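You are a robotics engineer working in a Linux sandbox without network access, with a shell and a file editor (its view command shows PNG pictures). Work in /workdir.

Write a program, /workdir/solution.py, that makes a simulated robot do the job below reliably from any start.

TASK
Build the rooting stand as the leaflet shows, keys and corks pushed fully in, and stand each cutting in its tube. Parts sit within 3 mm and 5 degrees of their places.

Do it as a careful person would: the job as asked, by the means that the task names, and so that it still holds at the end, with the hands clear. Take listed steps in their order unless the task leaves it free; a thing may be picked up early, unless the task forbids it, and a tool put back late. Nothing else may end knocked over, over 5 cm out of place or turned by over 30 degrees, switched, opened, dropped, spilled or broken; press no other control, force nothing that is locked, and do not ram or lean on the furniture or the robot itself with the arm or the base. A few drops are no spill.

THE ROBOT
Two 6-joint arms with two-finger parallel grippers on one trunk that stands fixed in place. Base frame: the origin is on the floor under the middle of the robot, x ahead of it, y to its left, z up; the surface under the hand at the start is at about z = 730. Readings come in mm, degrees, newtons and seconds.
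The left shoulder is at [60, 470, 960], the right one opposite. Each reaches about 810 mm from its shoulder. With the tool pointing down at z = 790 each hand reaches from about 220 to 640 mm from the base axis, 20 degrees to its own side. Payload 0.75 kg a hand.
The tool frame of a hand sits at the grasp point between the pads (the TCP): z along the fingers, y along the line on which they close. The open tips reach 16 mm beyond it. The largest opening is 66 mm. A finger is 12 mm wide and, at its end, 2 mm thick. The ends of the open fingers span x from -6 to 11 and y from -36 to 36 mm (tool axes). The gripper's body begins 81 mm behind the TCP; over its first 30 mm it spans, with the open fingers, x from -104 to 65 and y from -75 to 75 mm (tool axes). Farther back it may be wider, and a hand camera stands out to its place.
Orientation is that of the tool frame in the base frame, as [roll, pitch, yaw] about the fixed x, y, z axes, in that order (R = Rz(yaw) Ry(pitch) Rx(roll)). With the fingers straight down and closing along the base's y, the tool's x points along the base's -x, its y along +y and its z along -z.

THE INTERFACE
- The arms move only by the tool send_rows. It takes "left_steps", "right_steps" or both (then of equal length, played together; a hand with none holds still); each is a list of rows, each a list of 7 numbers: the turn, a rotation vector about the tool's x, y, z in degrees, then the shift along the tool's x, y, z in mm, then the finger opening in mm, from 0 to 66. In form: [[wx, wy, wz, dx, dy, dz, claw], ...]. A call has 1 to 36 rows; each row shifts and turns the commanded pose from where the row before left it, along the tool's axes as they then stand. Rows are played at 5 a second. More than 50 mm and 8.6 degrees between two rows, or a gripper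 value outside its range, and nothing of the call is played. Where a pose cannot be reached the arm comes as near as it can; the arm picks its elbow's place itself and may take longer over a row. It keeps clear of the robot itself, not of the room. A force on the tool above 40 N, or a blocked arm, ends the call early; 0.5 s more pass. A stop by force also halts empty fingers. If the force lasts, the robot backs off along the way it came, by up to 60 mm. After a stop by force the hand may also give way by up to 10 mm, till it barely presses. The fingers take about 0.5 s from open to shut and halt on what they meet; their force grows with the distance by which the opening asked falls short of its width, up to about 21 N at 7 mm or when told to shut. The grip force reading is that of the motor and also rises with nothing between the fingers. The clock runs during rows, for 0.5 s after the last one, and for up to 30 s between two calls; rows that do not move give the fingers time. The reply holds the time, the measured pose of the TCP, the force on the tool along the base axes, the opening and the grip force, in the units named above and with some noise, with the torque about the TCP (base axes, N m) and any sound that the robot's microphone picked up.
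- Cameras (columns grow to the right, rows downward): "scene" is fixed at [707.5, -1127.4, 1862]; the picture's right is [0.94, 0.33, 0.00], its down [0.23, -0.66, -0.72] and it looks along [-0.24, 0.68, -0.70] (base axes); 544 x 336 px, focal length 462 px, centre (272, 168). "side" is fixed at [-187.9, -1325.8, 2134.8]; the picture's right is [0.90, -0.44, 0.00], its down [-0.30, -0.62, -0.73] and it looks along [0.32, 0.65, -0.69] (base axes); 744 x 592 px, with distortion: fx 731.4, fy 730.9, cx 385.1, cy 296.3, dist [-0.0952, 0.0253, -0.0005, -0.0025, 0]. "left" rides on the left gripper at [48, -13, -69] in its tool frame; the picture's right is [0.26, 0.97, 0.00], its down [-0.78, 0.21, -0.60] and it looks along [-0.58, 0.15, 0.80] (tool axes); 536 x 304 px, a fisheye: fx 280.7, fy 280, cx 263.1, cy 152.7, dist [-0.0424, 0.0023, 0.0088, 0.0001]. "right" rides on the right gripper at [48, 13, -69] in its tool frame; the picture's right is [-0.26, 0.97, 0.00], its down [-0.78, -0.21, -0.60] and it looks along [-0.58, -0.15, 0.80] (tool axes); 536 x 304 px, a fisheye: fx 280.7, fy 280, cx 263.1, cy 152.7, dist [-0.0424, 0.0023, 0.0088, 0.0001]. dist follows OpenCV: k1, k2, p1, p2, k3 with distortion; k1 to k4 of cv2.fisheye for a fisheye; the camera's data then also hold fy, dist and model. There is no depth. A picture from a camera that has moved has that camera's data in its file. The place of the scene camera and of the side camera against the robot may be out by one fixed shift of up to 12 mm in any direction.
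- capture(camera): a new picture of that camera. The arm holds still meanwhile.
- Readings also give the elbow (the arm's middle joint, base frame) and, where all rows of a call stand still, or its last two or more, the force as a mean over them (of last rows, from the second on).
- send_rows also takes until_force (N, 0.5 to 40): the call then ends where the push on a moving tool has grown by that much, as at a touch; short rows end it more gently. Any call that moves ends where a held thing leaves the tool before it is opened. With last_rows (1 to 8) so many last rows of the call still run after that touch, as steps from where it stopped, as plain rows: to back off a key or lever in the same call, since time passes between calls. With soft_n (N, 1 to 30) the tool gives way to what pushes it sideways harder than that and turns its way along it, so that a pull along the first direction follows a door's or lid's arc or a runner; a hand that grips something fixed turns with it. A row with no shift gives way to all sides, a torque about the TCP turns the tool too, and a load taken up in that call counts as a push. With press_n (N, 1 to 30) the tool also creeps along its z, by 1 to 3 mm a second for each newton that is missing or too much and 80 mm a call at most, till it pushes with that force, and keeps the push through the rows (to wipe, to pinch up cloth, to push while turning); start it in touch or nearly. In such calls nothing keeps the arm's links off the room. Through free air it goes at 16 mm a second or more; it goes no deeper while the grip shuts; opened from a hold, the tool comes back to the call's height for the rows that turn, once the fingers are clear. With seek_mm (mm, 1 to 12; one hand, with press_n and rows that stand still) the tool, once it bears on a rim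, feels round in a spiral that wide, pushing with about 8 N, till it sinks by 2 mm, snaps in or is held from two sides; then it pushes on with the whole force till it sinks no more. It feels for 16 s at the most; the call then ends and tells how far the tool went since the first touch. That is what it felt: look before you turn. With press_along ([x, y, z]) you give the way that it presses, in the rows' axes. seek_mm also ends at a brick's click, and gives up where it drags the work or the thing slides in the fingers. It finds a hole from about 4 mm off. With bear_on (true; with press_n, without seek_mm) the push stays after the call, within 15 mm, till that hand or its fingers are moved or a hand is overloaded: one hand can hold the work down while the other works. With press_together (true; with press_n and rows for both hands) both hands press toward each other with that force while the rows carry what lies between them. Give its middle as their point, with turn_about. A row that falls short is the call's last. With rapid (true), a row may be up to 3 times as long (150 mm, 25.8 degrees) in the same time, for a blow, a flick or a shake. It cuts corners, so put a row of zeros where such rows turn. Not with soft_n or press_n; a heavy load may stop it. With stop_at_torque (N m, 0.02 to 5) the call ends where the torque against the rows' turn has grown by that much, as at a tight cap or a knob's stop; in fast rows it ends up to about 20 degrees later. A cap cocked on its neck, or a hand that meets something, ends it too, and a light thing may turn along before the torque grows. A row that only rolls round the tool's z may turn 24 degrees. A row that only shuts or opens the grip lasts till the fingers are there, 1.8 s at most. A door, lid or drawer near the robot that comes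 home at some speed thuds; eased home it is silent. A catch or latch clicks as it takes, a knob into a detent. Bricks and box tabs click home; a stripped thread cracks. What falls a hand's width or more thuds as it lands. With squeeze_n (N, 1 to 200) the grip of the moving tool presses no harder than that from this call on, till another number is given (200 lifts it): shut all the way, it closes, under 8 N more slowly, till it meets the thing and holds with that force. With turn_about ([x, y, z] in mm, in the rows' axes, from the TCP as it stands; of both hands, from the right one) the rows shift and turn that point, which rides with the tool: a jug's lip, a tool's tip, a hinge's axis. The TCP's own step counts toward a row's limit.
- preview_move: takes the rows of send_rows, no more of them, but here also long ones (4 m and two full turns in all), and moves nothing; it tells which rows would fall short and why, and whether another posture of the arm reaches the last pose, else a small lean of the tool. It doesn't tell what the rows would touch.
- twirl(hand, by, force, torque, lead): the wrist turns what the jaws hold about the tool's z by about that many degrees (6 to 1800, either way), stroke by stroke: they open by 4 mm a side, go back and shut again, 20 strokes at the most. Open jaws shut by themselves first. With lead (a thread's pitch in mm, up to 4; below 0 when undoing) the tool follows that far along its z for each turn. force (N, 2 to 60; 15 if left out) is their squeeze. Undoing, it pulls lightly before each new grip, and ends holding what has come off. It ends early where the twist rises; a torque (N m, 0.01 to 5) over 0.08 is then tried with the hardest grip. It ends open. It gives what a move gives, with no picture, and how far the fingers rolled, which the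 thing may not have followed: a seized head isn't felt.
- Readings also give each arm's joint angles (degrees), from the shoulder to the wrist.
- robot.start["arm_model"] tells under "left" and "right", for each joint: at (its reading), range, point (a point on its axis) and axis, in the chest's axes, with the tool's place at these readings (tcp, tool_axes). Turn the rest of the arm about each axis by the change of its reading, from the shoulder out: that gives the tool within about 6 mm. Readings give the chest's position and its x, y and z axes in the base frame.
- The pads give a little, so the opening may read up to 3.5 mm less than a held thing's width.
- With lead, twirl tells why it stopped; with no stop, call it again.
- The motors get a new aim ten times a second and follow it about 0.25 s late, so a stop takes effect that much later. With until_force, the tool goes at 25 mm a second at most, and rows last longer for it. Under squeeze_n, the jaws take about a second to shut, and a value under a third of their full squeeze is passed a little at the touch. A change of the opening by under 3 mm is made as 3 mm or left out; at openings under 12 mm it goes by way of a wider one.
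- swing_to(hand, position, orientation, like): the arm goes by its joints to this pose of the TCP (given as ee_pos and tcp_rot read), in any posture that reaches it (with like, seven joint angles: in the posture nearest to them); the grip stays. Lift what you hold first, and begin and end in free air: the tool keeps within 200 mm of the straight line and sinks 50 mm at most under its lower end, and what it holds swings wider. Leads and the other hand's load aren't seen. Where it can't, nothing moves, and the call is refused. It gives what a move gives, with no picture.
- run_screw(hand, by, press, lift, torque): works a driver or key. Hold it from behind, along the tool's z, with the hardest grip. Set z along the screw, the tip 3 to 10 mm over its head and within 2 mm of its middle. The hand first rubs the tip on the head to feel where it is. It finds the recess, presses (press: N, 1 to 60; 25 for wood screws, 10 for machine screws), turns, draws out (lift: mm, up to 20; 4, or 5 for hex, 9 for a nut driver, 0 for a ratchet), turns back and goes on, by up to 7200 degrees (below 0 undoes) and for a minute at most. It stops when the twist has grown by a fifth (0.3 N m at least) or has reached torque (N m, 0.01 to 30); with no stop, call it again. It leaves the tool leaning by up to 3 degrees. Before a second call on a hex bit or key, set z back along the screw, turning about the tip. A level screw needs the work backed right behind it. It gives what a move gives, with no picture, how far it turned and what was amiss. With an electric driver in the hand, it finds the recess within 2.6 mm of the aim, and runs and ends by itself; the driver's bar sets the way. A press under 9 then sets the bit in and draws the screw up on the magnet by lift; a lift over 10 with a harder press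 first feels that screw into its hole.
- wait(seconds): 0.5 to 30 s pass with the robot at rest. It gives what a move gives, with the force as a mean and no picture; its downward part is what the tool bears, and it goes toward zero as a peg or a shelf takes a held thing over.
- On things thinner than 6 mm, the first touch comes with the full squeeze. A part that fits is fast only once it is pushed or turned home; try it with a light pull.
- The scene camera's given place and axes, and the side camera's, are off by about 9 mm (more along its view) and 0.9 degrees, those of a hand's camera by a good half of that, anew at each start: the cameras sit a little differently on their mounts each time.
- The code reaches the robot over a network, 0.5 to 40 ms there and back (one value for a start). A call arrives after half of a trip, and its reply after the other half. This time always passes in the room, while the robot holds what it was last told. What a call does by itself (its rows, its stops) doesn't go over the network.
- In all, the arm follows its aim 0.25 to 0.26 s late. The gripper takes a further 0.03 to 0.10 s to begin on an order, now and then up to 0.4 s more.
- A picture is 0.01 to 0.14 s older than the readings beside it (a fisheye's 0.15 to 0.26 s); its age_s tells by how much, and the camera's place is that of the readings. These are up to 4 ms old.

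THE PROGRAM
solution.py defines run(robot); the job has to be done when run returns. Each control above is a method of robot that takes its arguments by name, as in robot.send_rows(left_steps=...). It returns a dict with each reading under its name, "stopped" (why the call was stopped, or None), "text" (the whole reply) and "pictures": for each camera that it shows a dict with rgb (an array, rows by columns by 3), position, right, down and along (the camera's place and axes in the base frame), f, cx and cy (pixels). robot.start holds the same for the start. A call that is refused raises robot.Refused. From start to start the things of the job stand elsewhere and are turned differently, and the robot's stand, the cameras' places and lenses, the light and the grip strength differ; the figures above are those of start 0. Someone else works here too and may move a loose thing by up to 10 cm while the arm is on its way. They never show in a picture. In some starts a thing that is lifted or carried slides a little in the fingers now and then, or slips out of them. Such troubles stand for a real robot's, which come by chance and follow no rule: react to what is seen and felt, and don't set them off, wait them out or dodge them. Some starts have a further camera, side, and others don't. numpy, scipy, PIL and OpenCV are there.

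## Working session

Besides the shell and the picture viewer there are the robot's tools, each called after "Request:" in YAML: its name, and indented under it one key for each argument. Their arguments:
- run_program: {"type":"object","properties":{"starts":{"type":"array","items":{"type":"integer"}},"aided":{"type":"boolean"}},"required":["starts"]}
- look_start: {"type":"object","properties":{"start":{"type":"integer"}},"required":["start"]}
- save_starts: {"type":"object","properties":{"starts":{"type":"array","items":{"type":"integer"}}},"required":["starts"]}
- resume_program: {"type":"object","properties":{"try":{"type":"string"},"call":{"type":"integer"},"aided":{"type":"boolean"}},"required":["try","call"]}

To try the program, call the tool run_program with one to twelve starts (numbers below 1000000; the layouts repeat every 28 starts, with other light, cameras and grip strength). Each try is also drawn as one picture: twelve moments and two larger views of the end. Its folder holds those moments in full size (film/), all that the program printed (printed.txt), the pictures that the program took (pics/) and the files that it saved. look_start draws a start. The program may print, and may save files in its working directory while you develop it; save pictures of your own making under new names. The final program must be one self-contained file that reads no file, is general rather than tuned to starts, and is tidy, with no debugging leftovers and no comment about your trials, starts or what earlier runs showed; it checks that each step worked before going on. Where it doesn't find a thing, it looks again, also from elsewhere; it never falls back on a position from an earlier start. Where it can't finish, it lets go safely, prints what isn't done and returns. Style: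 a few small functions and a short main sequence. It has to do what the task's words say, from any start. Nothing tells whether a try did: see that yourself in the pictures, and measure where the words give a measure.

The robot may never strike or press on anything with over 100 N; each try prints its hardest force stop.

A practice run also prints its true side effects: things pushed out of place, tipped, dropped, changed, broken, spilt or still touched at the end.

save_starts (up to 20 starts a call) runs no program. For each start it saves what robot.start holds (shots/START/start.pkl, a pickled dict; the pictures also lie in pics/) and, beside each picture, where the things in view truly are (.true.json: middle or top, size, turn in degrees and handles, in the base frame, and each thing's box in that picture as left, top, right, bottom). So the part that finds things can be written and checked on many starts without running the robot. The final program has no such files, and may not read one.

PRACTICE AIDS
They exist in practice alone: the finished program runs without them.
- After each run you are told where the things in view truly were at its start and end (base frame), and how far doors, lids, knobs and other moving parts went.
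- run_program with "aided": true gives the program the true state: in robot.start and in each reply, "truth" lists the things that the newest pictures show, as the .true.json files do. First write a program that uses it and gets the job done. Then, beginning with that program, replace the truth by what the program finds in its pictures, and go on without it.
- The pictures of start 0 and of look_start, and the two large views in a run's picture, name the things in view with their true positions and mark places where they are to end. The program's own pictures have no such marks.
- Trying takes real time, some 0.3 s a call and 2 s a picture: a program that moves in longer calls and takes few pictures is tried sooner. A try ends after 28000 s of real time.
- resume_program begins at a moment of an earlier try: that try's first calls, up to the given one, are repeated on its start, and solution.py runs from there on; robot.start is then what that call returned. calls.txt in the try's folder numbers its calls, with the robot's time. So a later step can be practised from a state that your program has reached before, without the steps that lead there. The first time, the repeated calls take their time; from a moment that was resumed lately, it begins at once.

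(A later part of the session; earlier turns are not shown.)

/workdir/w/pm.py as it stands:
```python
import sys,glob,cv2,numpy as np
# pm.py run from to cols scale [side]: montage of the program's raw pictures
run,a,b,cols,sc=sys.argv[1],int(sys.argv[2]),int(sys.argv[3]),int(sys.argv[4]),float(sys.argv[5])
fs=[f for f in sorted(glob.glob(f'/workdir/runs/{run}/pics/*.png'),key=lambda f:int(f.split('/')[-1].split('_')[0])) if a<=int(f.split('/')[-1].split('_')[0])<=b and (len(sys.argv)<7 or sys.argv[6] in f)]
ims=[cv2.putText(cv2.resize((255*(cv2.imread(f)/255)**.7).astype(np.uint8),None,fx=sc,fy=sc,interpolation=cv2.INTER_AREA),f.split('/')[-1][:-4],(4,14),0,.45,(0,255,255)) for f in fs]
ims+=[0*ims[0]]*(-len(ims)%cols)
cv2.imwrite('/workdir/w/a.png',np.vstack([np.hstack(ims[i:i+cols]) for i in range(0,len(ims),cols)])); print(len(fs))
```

View /workdir/w/a.png

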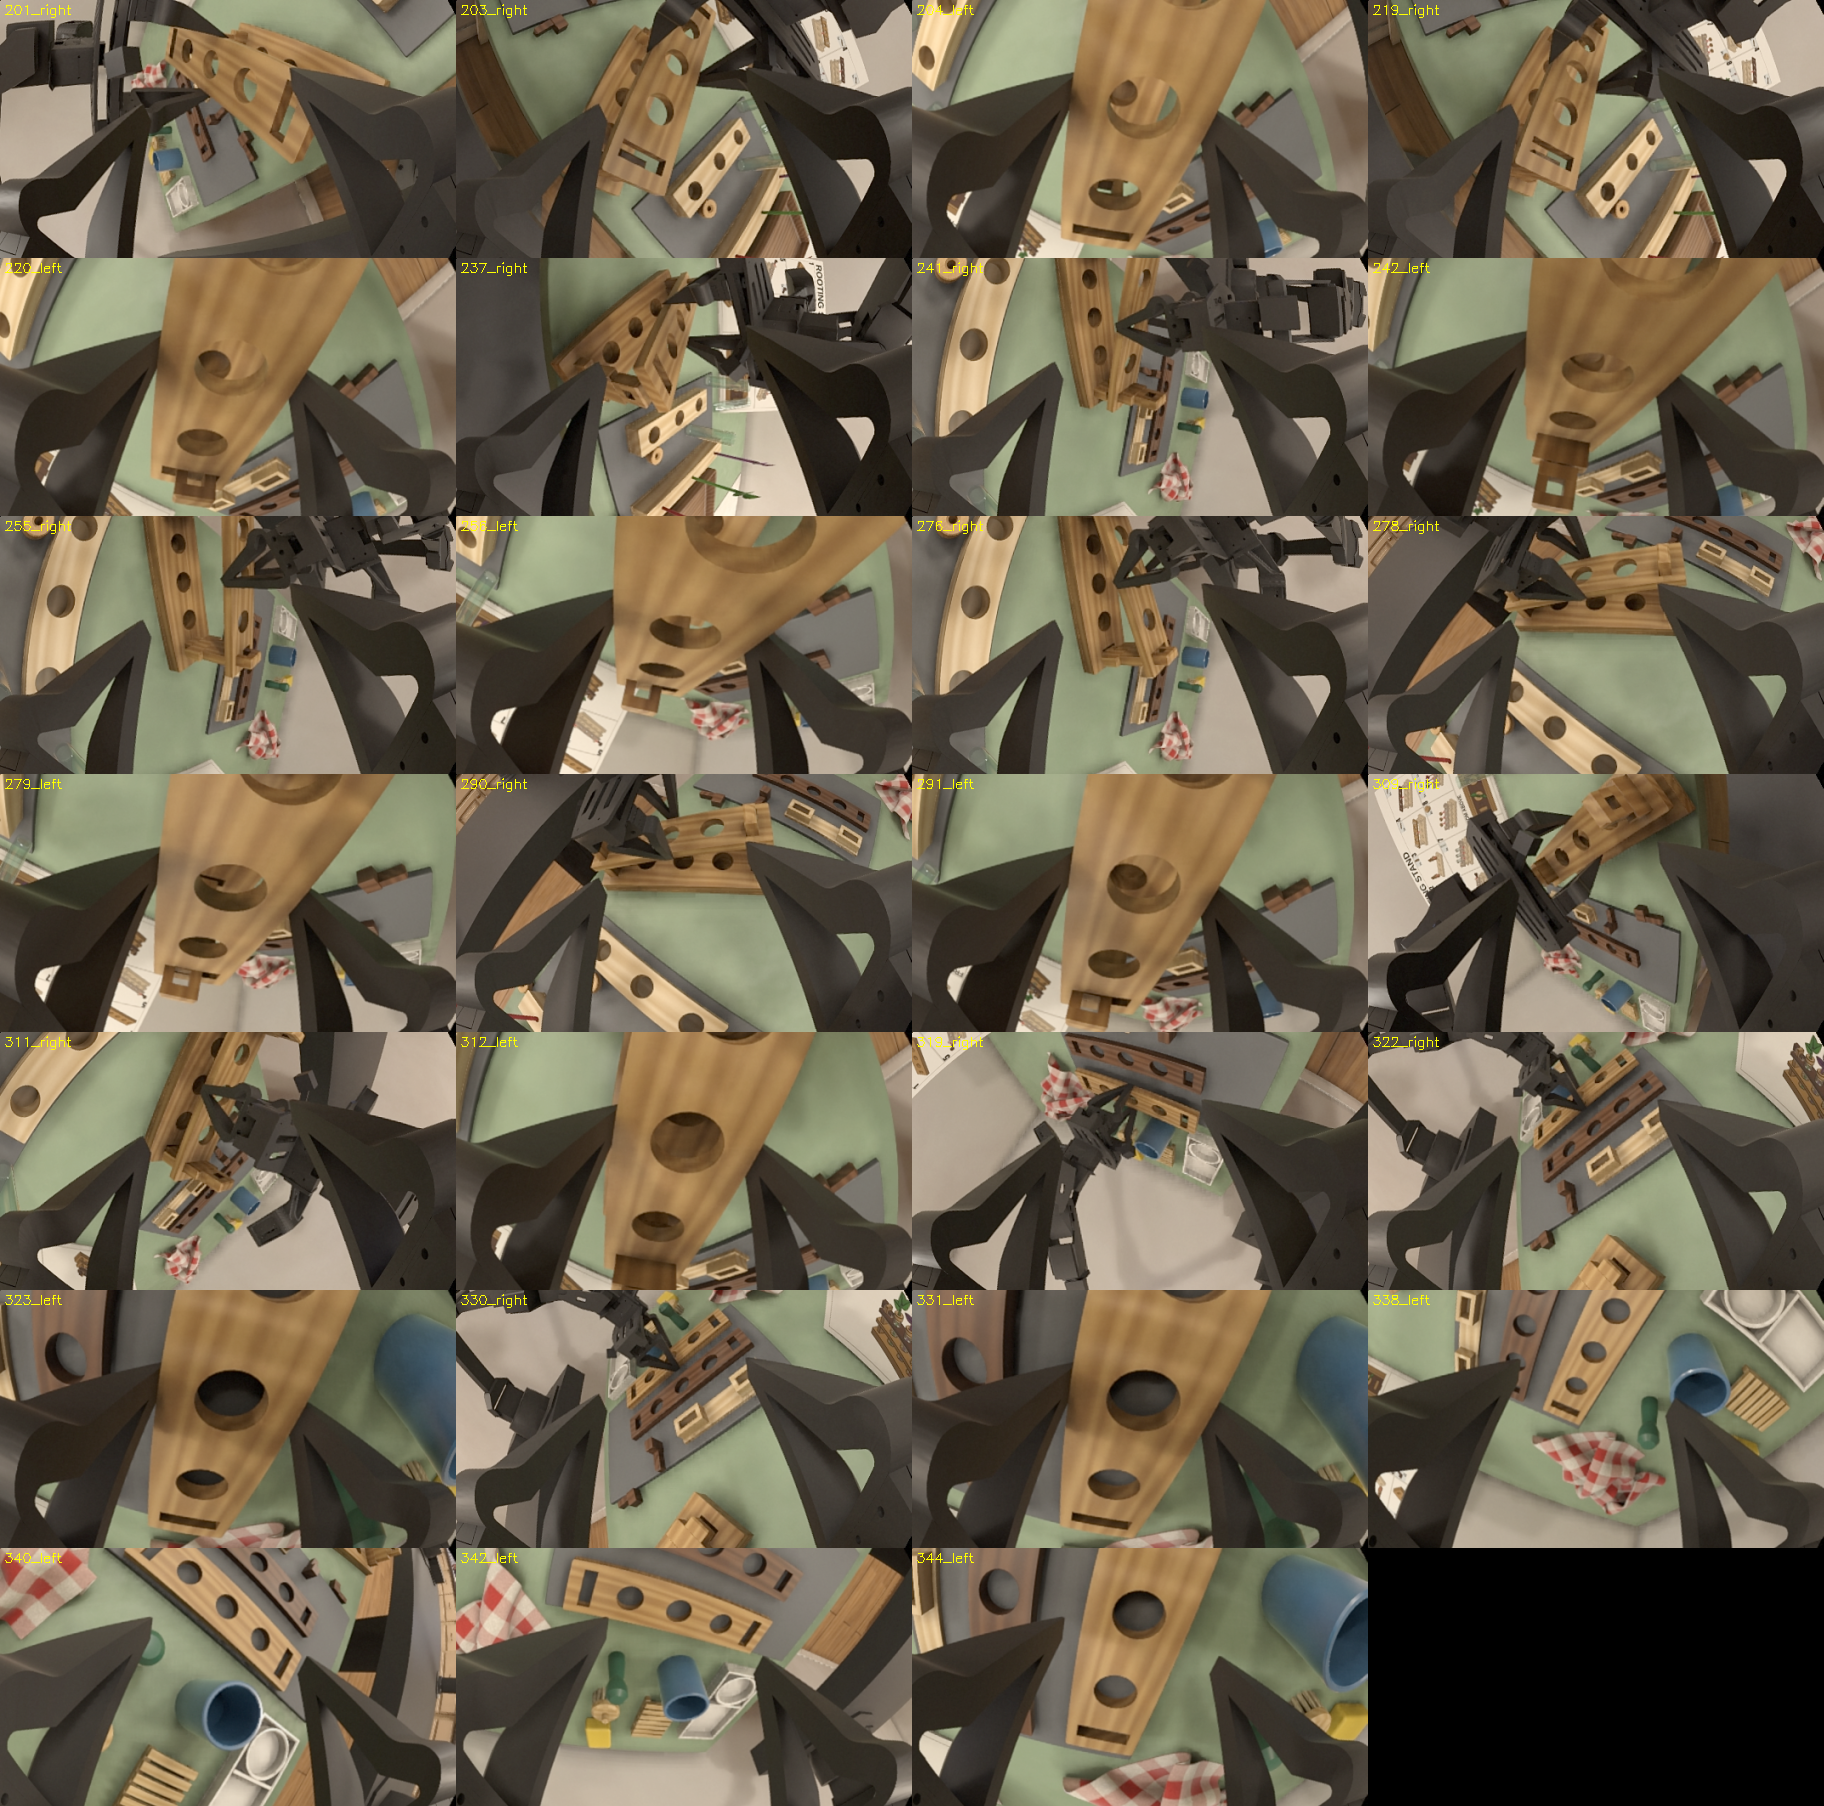

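```bash
cd /workdir; python3 w/pm.py 022_start127 346 520 5 .68
```

```text
48
```

View /workdir/w/a.png

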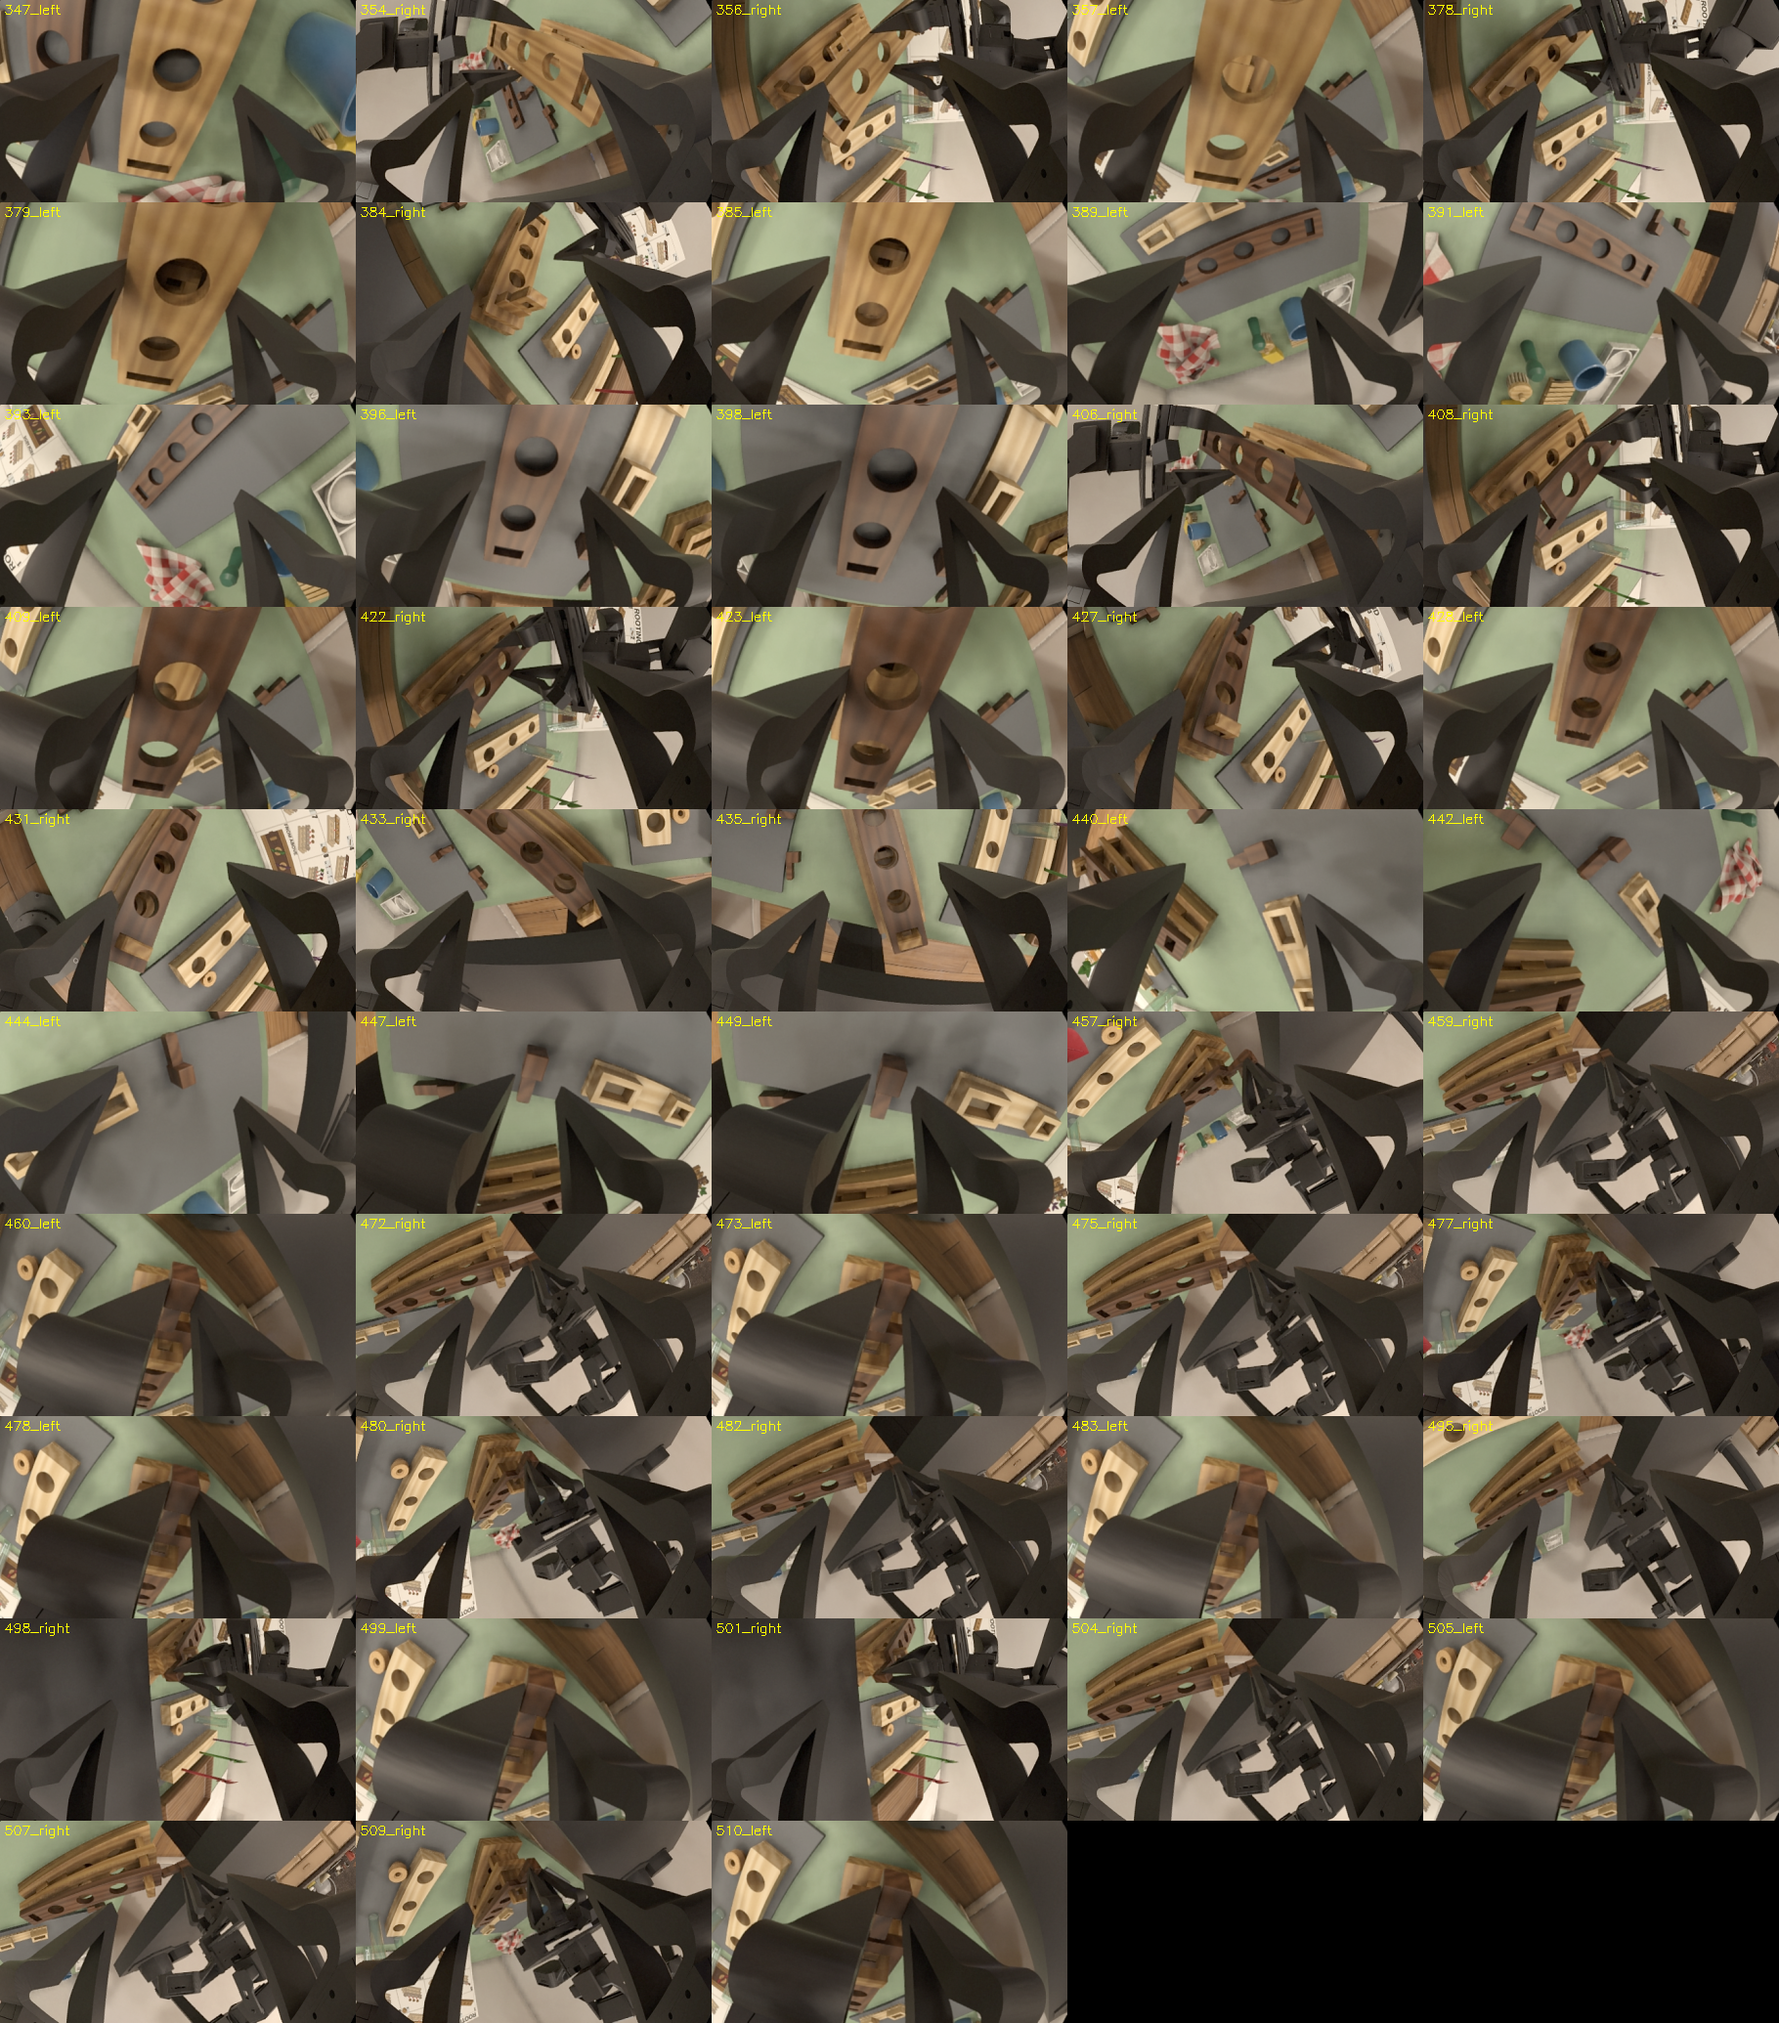

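```bash
cd /workdir; wc -l src/*.py solution.py; ls runs | tail -30
```

```text
   196 src/a_geom.py
   141 src/b_parts.py
   174 src/c_view.py
   161 src/d_arm.py
   254 src/e_find.py
   259 src/f_plan.py
   540 src/g_job.py
  1725 solution.py
  3450 total
020_start72
020_start73
020_start75
020_start80
020_start81
020_start83
021_start100
021_start101
021_start103
021_start107
021_start109
021_start86
021_start88
021_start90
021_start93
021_start94
021_start96
021_start97
022_start112
022_start113
022_start115
022_start119
022_start120
022_start126
022_start127
022_start130
022_start133
022_start134
022_start137
022_start139
```

```bash
cd /workdir; cat src/g_job.py
```

```text
# ---------------------------------------------------------------- the job

SURVEY = np.radians([
    [15, 5, 95, 15, 45, -150], [20, 25, 70, -15, 80, -135], [30, 35, 45, 0, 95, -135], [55, 10, 95, -30, 55, -150],
    [45, 15, 80, -30, 70, -60], [25, 15, 80, 15, 75, 15], [10, -15, 115, 15, 95, 15], [60, 40, 40, 0, 115, 30],
    [40, 5, 95, 0, 65, 60], [60, 40, 50, -15, 55, 135], [40, 45, 35, 15, 85, 105], [5, 15, 90, 30, 50, 135]])
PARK = np.radians([-20, -15, 100, 0, 85, 0])
MIRROR = {"left": np.array([-1, 1, 1, -1, 1, -1]), "right": 1}

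# A part's place in the base's frame and the way back out of it. Along that way, the part comes free at depth,
# is safely guided from guided on, and may be let go at loose.
Step = namedtuple("Step", "kind place way depth guided loose")
ENDS = [turn(z=a) for a in (0, np.pi)]
FRAME_STEPS = [*(Step(UPRIGHT, shift(x, 0, 6.6), UP, 13.4, 0, 0) for x in MORTISES[::-1]),
               Step(WIDE_RAIL, shift(z=42.8), UP, 64.6, 0, 0), Step(NARROW_RAIL, shift(z=75.8), UP, 31.6, 0, 0)]
KEY_STEPS = [Step(KEY, end @ shift(-95.2, 0, 86.4), -end[:3, 0], 28.1, 19, 13) for end in ENDS]
TUBE_STEPS = [Step(TUBE, shift(x, 0, 6), UP, 79.8, 67, 2) for x in SOCKETS[::-1]]
CORK_STEPS = [Step(CORK, shift(x, 0, 96), UP, 10, 3, 1.5) for x in SOCKETS[::-1]]
CUTTING_STEPS = [Step(kind, shift(x, 0, 8.5) @ turn(z=60 * DEG), UP, 108.5, 92, 15) for kind, x in zip(CUTTINGS, SOCKETS[::-1])]
STEPS = FRAME_STEPS + KEY_STEPS + TUBE_STEPS + CORK_STEPS + CUTTING_STEPS


class Job:
    """The two arms and all that is known about the things on the table."""

    def __init__(self, robot):
        self.parts, self.sounds, self.variation = [PLATFORM], [], 0
        self.arms = [Arm(robot, side, self.sounds) for side in SHOULDERS]
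        self.arms[0].partner, self.arms[1].partner = self.arms[::-1]

    def others(self, part):
        return [p for p in self.parts if p is not part]

    def with_fitted(self, part):
        return [part, *(p for p in self.parts if p.holder is part)]

    def loose(self, *kinds):
        return [p for p in self.parts if p.kind in kinds and not p.holder]

    def held(self):
        return [p for p in self.parts if p.holder in self.arms]

    def off_place(self, part, step, anchor):
        """How far a part lies out along the way into its place, and how far beside that way."""
        off = apply(inv(anchor.pose), part.middle) - apply(step.place, part.kind.middle)
        return off @ step.way, norm(np.cross(off, step.way))

    def step_near(self, part, before):
        """The step whose way in the part lies on, at most so far before it begins."""
        for step in STEPS:
            out, aside = self.off_place(part, step, self.base)
            if step.kind is part.kind and -10 < out < step.depth + before and aside < 15:
                return step

    def feel_hold(self):
        """Makes sure that nothing has left the fingers. What has may have dropped into its place, or has to be found."""
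        for part in self.held():
            if part.holder.width < part.width / 2:
                self.release(part, min(part.width + 12, 66))
                if step := self.step_near(part, 0):
                    part.put(self.base.pose @ step.place, self.base)
                else:
                    self.look_for(part)
                raise Failed(f"the {part.kind.name} has slipped out of the fingers")

    def travel(self, arm, joints):
        """Takes an arm to these joint angles, if there is a clear way; tells whether it has got there."""
        for _ in range(2):
            arm.renew_aim()
            path = route(arm, joints, self.parts)
            played = path is not None and arm.follow(path)
            self.feel_hold()
            arrived = arm.miss(tool_pose(arm.side, joints)) < 15
            if arrived or not played:
                break
        return arrived

    def park(self, arm):
        """Takes an arm out of the way, if need be after the other one or after raising the hand."""
        def home(which):
            joints = PARK * MIRROR[which.side]
            return abs(which.joints - joints).max() < 5 * DEG or self.travel(which, joints)

        if not (home(arm) or home(arm.partner) and home(arm) or arm.line(shift(z=60) @ arm.pose) and home(arm)):
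            raise Failed("the arm has no clear way back")

    def go(self, arm, target):
        self.park(arm.partner)
        if joint_room(arm.side, target) < -3 or not self.travel(arm, joints_for(arm.side, target)):
            raise Failed("the arm has no clear way")

    def look_from(self, arm, postures):
        return [arm.look() for joints in postures if self.travel(arm, joints)]

    def look_at(self, place, distance):
        arm = self.arms[int(place[1] < 70)]
        self.park(arm.partner)
        arm.grip(66)
        return self.look_from(arm, viewpoints(arm, place, place, distance, 3, self.parts)) or [arm.look()]

    def watch(self, arm, place, anchor, count):
        """Pictures of a place and what lies around it by the other hand, from so many new sides, and then by this one."""
        watcher, beside = arm.partner, place + 70 * unit(anchor.middle - place)
        watcher.grip(66)
        views = self.look_from(watcher, viewpoints(watcher, place, beside, 220, count, self.parts, .5))
        return [*(views or [watcher.look()]), arm.look()]

    def look_around(self):
        """Pictures of the whole table from both hands, each time from a little elsewhere."""
        views = []
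        for arm in self.arms:
            self.park(arm.partner)
            arm.grip(66)
            views += self.look_from(arm, SURVEY * MIRROR[arm.side] + RANDOM.uniform(-1, 1, SURVEY.shape) * self.variation)
        self.variation = 5 * DEG
        return views

    def survey(self):
        """Looks over the table with both hands, and finds everything on it."""
        views = self.look_around()
        parts = calibrate(self.arms, views)
        self.base, left, right = parts[0], parts[3].middle[1], parts[4].middle[1]
        self.edge, self.lane, self.lane_width = table_edge(views), (left + right) / 2, left - right - 220
        parts += search(UPRIGHT, views, parts[:3], (300, 700, left - 130, left), 2)
        for kind, area in ((LEAFLET, (620, 850, -300, 200)), (TRAY, (300, 700, -650, -300))):
            parts += search(kind, views, parts, area, sure=False)
        parts += [Part(GAP, shift(self.edge, 0, TABLE)), Part(CLUTTER, parts[3].pose)]
        for kind, count in (*((kind, 1) for kind in CUTTINGS), (KEY, 2), (CORK, 3), (TUBE, 3)):
            across = (left - 260, left + 115) if kind is KEY else (right - 160, left - 100)
            parts += search(kind, views, parts, (self.edge, 780, *across), count)
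        self.parts += parts
        for part in self.loose(*CUTTINGS):
            part.give = 10

    def locate(self, part):
        """Looks closely at a loose part, and farther around if it has been moved; gives the close views."""
        kind, others, close = part.kind, self.others(part), 130 + part.kind.size / 2
        for distance, reach in ((close, 35), (340, 140), (close, 35)):
            x, y, _ = part.middle
            views = self.look_at(part.middle, distance)
            masks = {v: v.unexplained([] if kind in CUTTINGS else others, kind.glass) for v in views}
            found = [refit(kind, part.pose, masks, others), *search(kind, views, others, (x - reach, x + reach, y - reach, y + reach))]
            best = max(found, key=lambda p: (p.seen, p.score))
            if best.seen:
                if norm(best.middle - part.middle) > 10:
                    part.misses = []
                part.right_way *= best.pose[:3, 2] @ part.pose[:3, 2]
                part.put(best.pose)
                if distance == close:
                    if kind is TUBE:
                        self.find_mouth(part, views)
                    return views
        if part is not self.base:
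            self.parts.remove(part)
        raise Failed(f"the {kind.name} isn't to be seen")

    def find_mouth(self, tube, views):
        """Sets a tube's pose the right way round, and how sure that is. One that was found standing or leaning has its mouth up."""
        ends, upright = (tube.pose, tube.pose @ END_FOR_END), tube.pose[2, 2]
        if tube.origin is None:
            tube.right_way = np.interp(upright, (-.5, -.1, .1, .5), (-2, 0, 0, 2))
        for i in range(5 if abs(upright) < .5 else 0):
            tube.right_way += sum(closed_look(ends[0], view) - closed_look(ends[1], view) for view in views)
            if abs(tube.right_way) > .25 or i == 4:
                break
            views = self.look_at(ends[i % 2][:3, 3], 115)
        tube.put(ends[int(tube.right_way < 0)])
        tube.right_way = abs(tube.right_way)

    def look_all_over(self, kind):
        """Looks over the whole table for a part that is missing."""
        found = search(kind, self.look_around(), self.parts, (self.edge, 780, -600, 480))
        self.parts += found
        return found

    def look_for(self, part):
        """Looks for a part that has got away, nearby and then all over. If it lies nowhere, it may be in the stand."""
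        kind, step = part.kind, self.step_near(part, 25)
        kind.allow_falls()
        part.put(resting(kind, pose(part.pose[:3, :3])[None], part.middle)[0])
        part.right_way = min(part.right_way, .3)
        with suppress(Failed):
            self.locate(part)
        if part not in self.parts and not self.look_all_over(kind) and step:
            self.parts.append(Part(kind, self.base.pose @ step.place, self.base))

    def way_off(self, arm, tool):
        """The shift that draws the open fingers off from this pose with the most room."""
        ends = retreats(tool)
        room = np.minimum(hand_room(arm.side, ends, np.full(2, arm.opening), self.parts), (4, 3.9))
        return (ends[room.argmax()] - tool)[:3, 3]

    def leave(self, arm, opening):
        arm.grip(opening)
        arm.line(shift(*self.way_off(arm, arm.pose)) @ arm.pose)

    def take(self, part, move, views):
        """Pinches a part, with two looks at it on the way in."""
        if not move.comfort:
            raise Failed(f"the {part.kind.name} can't be reached")
        arm = move.arm
        arm.grip(move.opening)
        back = self.way_off(arm, move.start @ move.grasp)
        part.misses.append(move.start @ move.grasp)
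        self.go(arm, shift(*back) @ move.start @ move.grasp)
        part.put(move.start, mm=2, degrees=part.kind.tilts(move.start) * 3 + .3)
        for share, tolerance, tries in ((.5, 3, 2), (0, 1.5, 4)):
            views = [*views, arm.look()]
            adjust(views, [part], [part.slack, *(v.hand_slack for v in views[:-1])], self.parts)
            part.match = adjust(views[-1:], [part], [part.slack], self.parts, (1,))
            there = part.match > .48 - .08 * len(part.misses) - .1 * (part.kind is UPRIGHT)
            if not there or arm.settle(shift(*back * share) @ part.pose @ move.grasp, tolerance, tries) > 5 + 6 * share:
                self.leave(arm, move.opening)
                raise Failed(f"the {part.kind.name} has been moved, or something is in the fingers' way")
        along_pads = (inv(arm.pose) @ part.pose @ move.grasp)[:3, 3] * [1, 0, 1]
        arm.grip(0)
        if abs(arm.width + 1 - move.width) > 3:
            self.leave(arm, move.opening)
            part.kind.allow_falls()
            raise Failed(f"the {part.kind.name} isn't between the fingers")
        part.put(arm.pose @ shift(*along_pads) @ inv(move.grasp), arm)
        part.width, part.origin, part.misses, part.give = arm.width, part.pose, [], 0
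        self.sounds.clear()

    def release(self, part, opening, holder=None):
        arm = part.holder
        part.put(part.pose, holder, .5, .5)
        self.leave(arm, opening)

    def track_anchor(self, anchor, views):
        """Finds the stand or a mat as it lies to the hand in the last of these views."""
        for view in views[:-1]:
            view.hand_slack.keep(1.5, .2)
        track(self.with_fitted(level(anchor, 0)), views, self.parts, anchor.pose, (8, 8, 3), (2.5, 2.5, 1), (.3, .3, 1.5), .62)
        for view in views:
            view.hand_slack.keep(0, 0)

    def sight(self, part, anchor, count):
        """Finds the held part and what it goes into; the free hand looks from so many new sides, or more if need be."""
        arm = part.holder
        for sides in (count, 2, 2):
            self.feel_hold()
            views = self.watch(arm, part.pose[:3, 3], anchor, sides)
            self.track_anchor(anchor, views)
            if anchor.match > .6:
                break
        track([part], views, self.parts, arm.pose @ PAD @ turn(x=np.pi / 2), (7, 7, 10), (2, 2, 1), (1.5, 1.5, 4), .7)
        return views

    def insert(self, part, anchor, step):
        """Brings the held part before its place and eases it in; where it catches, looks and tries again."""
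        arm, over = part.holder, UP * (1 - step.way[2])

        def tool(out, aside=(0, 0, 0)):
            return anchor.pose @ shift(*step.way * out + aside) @ step.place @ inv(part.pose) @ arm.pose

        def left():
            return (inv(anchor.pose) @ part.pose - step.place)[:3, 3] @ step.way

        def astray():
            return norm(np.cross((inv(anchor.pose) @ part.pose - step.place)[:3, 3], step.way)) > 5 or anchor.match < .55

        def back_off(out):
            arm.line(shift(*anchor.pose[:3, :3] @ step.way * (out - left())) @ arm.pose)
            self.feel_hold()

        def ease(until):
            wiggles = 0
            while left() > until + .5 and wiggles < 2:
                before = left()
                goal = max(before - (4 if before > step.depth - 12 else 6), until - 1.5)
                arm.line(tool(goal), touching=True)
                self.feel_hold()
                if before - left() < .3 * (before - goal):
                    if left() < until + 2:
                        break
                    across = np.cross(step.way, (0, 1, 0))
                    ring = [tool(left() - 2, np.cos(a) * across * 1.2 + (0, 2.2 * np.sin(a), 0)) for a in np.arange(1, 11) * np.pi / 4]
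                    arm.follow(joints_for(arm.side, np.array([*ring, tool(left() - 2)])), touching=True)
                    self.feel_hold()
                    wiggles = wiggles + 1 if before - left() < 2 else 0

        self.go(arm, tool(step.depth + 12, 7 * over))
        self.sight(part, anchor, 2)
        for attempt in range(6):
            if (step.guided or astray()) and left() < step.depth + 5:
                back_off(step.depth + 5)
            elif left() > step.depth + 6:
                arm.line(tool(left() + 3, 6 * over))
                arm.line(tool(step.depth + 5, 3 * over))
            arm.settle(tool(min(left() + 3, step.depth + 3)), 1, 4)
            ease(step.guided)
            self.sight(part, anchor, attempt % 2 * 2)
            if left() < step.guided + 4 and not astray():
                return ease(step.loose if step.guided else left())
        back_off(step.depth + 12)
        raise Failed(f"the {part.kind.name} won't go in")

    def lift(self, part):
        """Lifts the held part until it is clear."""
        heights = np.arange(45, 130, 20)
        room = part_room(part.kind, np.array([shift(z=z) @ part.pose for z in heights]), self.others(part))
        part.holder.line(shift(z=heights[np.argmax(room > 2)]) @ part.holder.pose)
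        self.feel_hold()

    def set_down(self, part, place):
        """Lowers the held part to a place on the table, on a mat or in a rack."""
        mat = min(self.loose(LEFT_MAT, RIGHT_MAT), key=lambda p: norm(p.middle - place[:3, 3]))
        racked = part_room(part.kind, shift(6, 6, 6) @ place[None], [mat])[0] < 0
        self.insert(part, mat, Step(part.kind, inv(mat.pose) @ place, UP, 34 if racked else 3, 0, 0))

    def work_at(self, poses, opening, ranks=(1,)):
        """Takes the fingertips of the arm that finds it easiest to a little before the easiest of these poses; gives both."""
        poses = poses.reshape(-1, 4, 4) @ shift(-4.5, 0, -13)
        ease = np.array([comfort(arm.side, poses, np.full(len(poses), opening), [], self.parts) for arm in self.arms])
        if not ease.any():
            raise Failed("there is no room for the hand")
        i, j = np.unravel_index((ease * np.repeat(ranks, len(poses) // len(ranks))).argmax(), ease.shape)
        arm, on_base = self.arms[i], inv(self.base.pose) @ poses[j]
        arm.grip(opening)
        self.go(arm, poses[j] @ shift(z=-25))
        self.track_anchor(self.base, [arm.look()])
        return arm, self.base.pose @ on_base

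    def work_over(self, step, height, opening):
        """Brings the fingertips down to just over this height above a step's place; gives the arm and its pose at that height."""
        leans = spin(1, np.pi + np.radians([0, -12, 12, -24, 24]))
        arm, target = self.work_at(self.base.pose @ step.place @ shift(z=height) @ circle(24)[:, None] @ leans, opening)
        arm.settle(shift(z=2) @ target, 1.2)
        return arm, target

    def squeeze_key(self, step, out):
        """Gently pinches the key's head and the upright together; if the fingers meet the key's tip, again and higher up."""
        tilts = self.base.pose @ step.place @ shift(6.2, 0, 13.5) @ spin(1, np.radians([0, -8, -20]))
        pinches = tilts @ shift(-14.2 - max(out - 15, 0)) @ turn(z=np.pi / 2)
        leans = np.array([shift(z=4 * abs(np.sin(a))) @ turn(y=np.pi + a) for a in np.radians(range(-75, 76, 15))])
        arm, target = self.work_at(pinches[:, None, None] @ leans[:, None] @ circle(2), min(2 * out + 40, 66), (1, .7, .5))
        arm.settle(target @ shift(z=-10), 2)
        for higher, force in ((0, 12), (2, 200)):
            arm.settle(shift(z=higher) @ target, 1.2, 3)
            arm.grip(0, 5)
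            arm.send([arm.aim] * 4, squeeze_n=force)
            pinched = arm.width
            arm.grip(pinched + 12, 12)
            if pinched < 30:
                break
        self.leave(arm, arm.opening)
        return arm

    def press_cork(self, step, out):
        """Presses the cork down with the fingertips on its rim."""
        arm, target = self.work_over(step, 23 + max(out, 0), 17)
        arm.line(shift(z=-4) @ target, touching=True)
        arm.send([arm.aim] * 10, press_n=25, press_along=(-UP @ arm.pose[:3, :3]).tolist())
        arm.line(shift(z=35) @ arm.pose, touching=True)
        arm.renew_aim()
        return arm

    def feel_mouth(self, tube, step):
        """Dips the shut fingertips into a tube in the stand. If it is closed at the top, it is taken out to be turned."""
        if tube.pose[2, 2] > 0:
            arm, target = self.work_over(step, 101, 0)
            arm.line(shift(z=-10) @ target, 4, touching=True)
            depth = (target - arm.pose)[2, 3]
            arm.line(shift(z=35) @ arm.pose)
            tube.right_way = 2 if depth > 5 else .2
        if tube.right_way < 1:
            tube.put(self.base.pose @ step.place @ END_FOR_END)
            self.set_aside(tube, self.aside(tube, self.putting(step, self.base.pose)), [])
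            raise Failed("the tube was the wrong way up")

    def check(self, part, step, arm):
        """How far a part has yet to go into its place. Where it seems not to be there, it is looked at again."""
        expected = inv(self.base.pose) @ part.pose
        for beside in (arm, None, None):
            part.put(self.base.pose @ expected, self.base)
            views = self.watch(beside, part.middle, self.base, 1) if beside else self.look_at(part.middle, 190)
            self.track_anchor(self.base, views)
            place = self.base.pose @ step.place
            track([part], views, self.parts, place @ turn(x=np.pi / 2), 1 + 9 * abs(step.way[[0, 2, 1]]), 2, 2, .68)
            part.put(part.pose, self.base, .5, .5)
            out, aside = self.off_place(part, step, self.base)
            if shows(part, place, views) and out < step.loose + 8 and aside < (14 if part.kind in CUTTINGS else 4):
                return out
        part.put(self.base.pose @ step.place)
        self.look_for(part)
        raise Failed(f"the {part.kind.name} isn't in its place")

    def seat(self, part, step, arm):
        """Makes sure that a part is in its place, a key fully in and a cork snapped home; gives the pushes that it took."""
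        for pushes in range(5):
            out = self.check(part, step, arm)
            if part.kind is KEY and out > 1.7 + .2 * pushes:
                arm = self.squeeze_key(step, out)
            elif part.kind is CORK and self.sounds.count("snap") <= self.sounds.count("pop") and (pushes < 3 or out > 2):
                arm = self.press_cork(step, out)
            else:
                if part.kind is TUBE and part.right_way < .5:
                    self.feel_mouth(part, step)
                return pushes
            part.put(self.base.pose @ step.place, self.base)
        raise Failed(f"the {part.kind.name} won't go fully in")

    def aside(self, part, putting, keep_free=()):
        """The best move that takes a part to where it is out of the way and easier to take on to its place."""
        others = self.others(part)
        return stopover(self.arms, part, putting, free_spots(part.kind, [*others, *keep_free], self.edge), others)

    def set_aside(self, part, move, views):
        self.take(part, move, views)
        self.lift(part)
        self.set_down(part, move.end)
        self.release(part, move.opening)

    def putting(self, step, base):
        """How comfortably each grasp lets a part go in the stand. A key is best watched from behind."""
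        way = base[:3, :3] @ step.way * (step.depth + 12 - step.loose)
        place = base @ shift(*step.way * step.loose) @ step.place
        putting, *askew = (reachings(self.arms, Part(step.kind, place @ turn(z=a * DEG)), self.parts, (way, way + 10 * UP))
                           for a in ((0, -20, 20) if step.kind in CUTTINGS else (0,)))
        for arm, other in itertools.product(self.arms, askew):
            (values, ends), (more, more_ends) = putting[arm], other[arm]
            better = more / 4 > values
            values[better], ends[better] = more[better] / 4, more_ends[better]
        if step.kind is KEY:
            for values, _ in putting.values():
                values[[grasp.tool[0, 0] > -.5 for grasp in grasps(KEY)]] /= 2
        return putting

    def base_way(self):
        """Poses that lead the base, turning midway between the mats, to where both arms can work on it."""
        start = self.base.pose
        place = shift(max(345, self.edge + 100), np.clip(20, self.lane - 32, self.lane + 32), TABLE) @ turn(z=30 * DEG)
        stations = np.r_[[start], glide(start, min(place @ BASE.symmetries, key=lambda M: norm(rotvec(inv(start) @ M))), 30)]
        leeway = np.maximum(self.lane_width / 2 - apply(stations, BASE.solid.corners)[..., 1].max(1) + stations[:, 1, 3], 0)
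        beyond = stations[:, 1, 3] - np.clip(stations[:, 1, 3], self.lane - leeway, self.lane + leeway)
        stations[:, 1, 3] -= beyond - np.linspace(beyond[0], beyond[-1], 31)
        return stations

    def move_base(self):
        """Draws the base to where it is built on, after clearing its way."""
        base, swept = self.base, [Part(BASE, M) for M in self.base_way()[::3]]
        for part in self.loose(KEY, TUBE, CORK):
            outline = apply(part.pose, np.concatenate(part.kind.solid.frames))
            if BASE.solid.distance(apply(inv(self.base_way()), outline)).min() < 10:
                views, step = self.locate(part), next(s for s in STEPS if s.kind is part.kind)
                self.set_aside(part, self.aside(part, self.putting(step, swept[-1].pose), swept), views)
        views = self.locate(base)
        move = drag(self.arms, self.base_way()[::6], self.others(base))
        self.take(base, move, views)
        way = self.base_way()
        move.arm.follow(joints_for(move.arm.side, shift(z=2) @ way[1:] @ move.grasp))
        self.feel_hold()
        move.arm.line(way[-1] @ move.grasp)
        self.release(base, move.opening)
        self.locate(base)
        if base.pose[0, 0] < 0:
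            base.put(base.pose @ turn(z=np.pi))
        if norm(base.middle - apply(way[-1], BASE.middle)) > 20 or base.pose[1, 0] < .3:
            raise Failed("the base hasn't come along")

    def fetch(self, step):
        """Picks up a part for this step, by way of other places if it lies awkwardly; gives it and the move."""
        kind, putting = step.kind, self.putting(step, self.base.pose)

        def direct(part):
            return best_move(grasps(kind), reachings(self.arms, part, self.others(part)), putting)

        if not (self.loose(kind) or self.look_all_over(kind)):
            raise Failed(f"no {kind.name} is to be found")
        part = max(self.loose(kind), key=lambda p: direct(p).comfort)
        for haste in np.array([1, 3, 9, 27, 1000]) * (10 if kind in CUTTINGS else 1):
            views, move = self.locate(part), direct(part)
            if move.comfort * haste > .1 or move.comfort * haste > (aside := self.aside(part, putting)).comfort:
                self.take(part, move, views)
                self.lift(part)
                return part, move
            self.set_aside(part, aside, views)
        raise Failed(f"the {kind.name} can't be taken so that it goes in")

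    def fit(self, step):
        """Brings a part to its place in the stand, unless one is there, and sees that it sits well."""
        if self.base.match < .6:
            self.track_anchor(self.base, self.look_at(self.base.middle, 260))
        part, arm = next((p for p in self.parts if p.kind is step.kind and self.step_near(p, 0) is step), None), None
        if part is None:
            part, move = self.fetch(step)
            arm, place = move.arm, shift(*-step.way * step.loose) @ inv(self.base.pose) @ move.end
            self.insert(part, self.base, step._replace(place=place))
            self.release(part, move.opening, self.base)
            if step.kind is not KEY:
                part.put(self.base.pose @ place, self.base)
        return self.seat(part, step, arm)

    def go_over_keys(self):
        """The keys sit loosely, and a jolt may shake one out, so they are gone over till both have stayed in."""
        for i, step in enumerate(3 * KEY_STEPS):
            if not self.attempt(self.fit, step) and i:
                break

    def put_back(self):
        """Puts whatever a hand holds down where it was taken from."""
        for part in self.held():
            with suppress(Failed):
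                self.lift(part)
                self.set_down(part, part.origin)
            if part.holder:
                self.release(part, min(part.width + 12, 66))

    def attempt(self, action, *arguments):
        """Does one step of the job, and begins it again where it fails."""
        for tries_left in range(5, -1, -1):
            try:
                return action(*arguments)
            except Failed as trouble:
                print(f"Trouble: {trouble}.")
                self.put_back()
                if not tries_left:
                    raise


def run(robot):
    job, done = Job(robot), 0
    try:
        job.attempt(job.survey)
        job.attempt(job.move_base)
        for steps in (FRAME_STEPS + KEY_STEPS, TUBE_STEPS + CORK_STEPS, CUTTING_STEPS):
            for step in steps:
                job.attempt(job.fit, step)
                done += 1
            job.go_over_keys()
        print("The stand is built, and each cutting stands in its tube.")
    except (Failed, robot.Refused):
        job.put_back()
        print("Not done:", *(f"{step.kind.name}," for step in STEPS[done:]), "the last check of the keys.")
    for arm in job.arms:
        with suppress(Failed):
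            job.park(arm)
```

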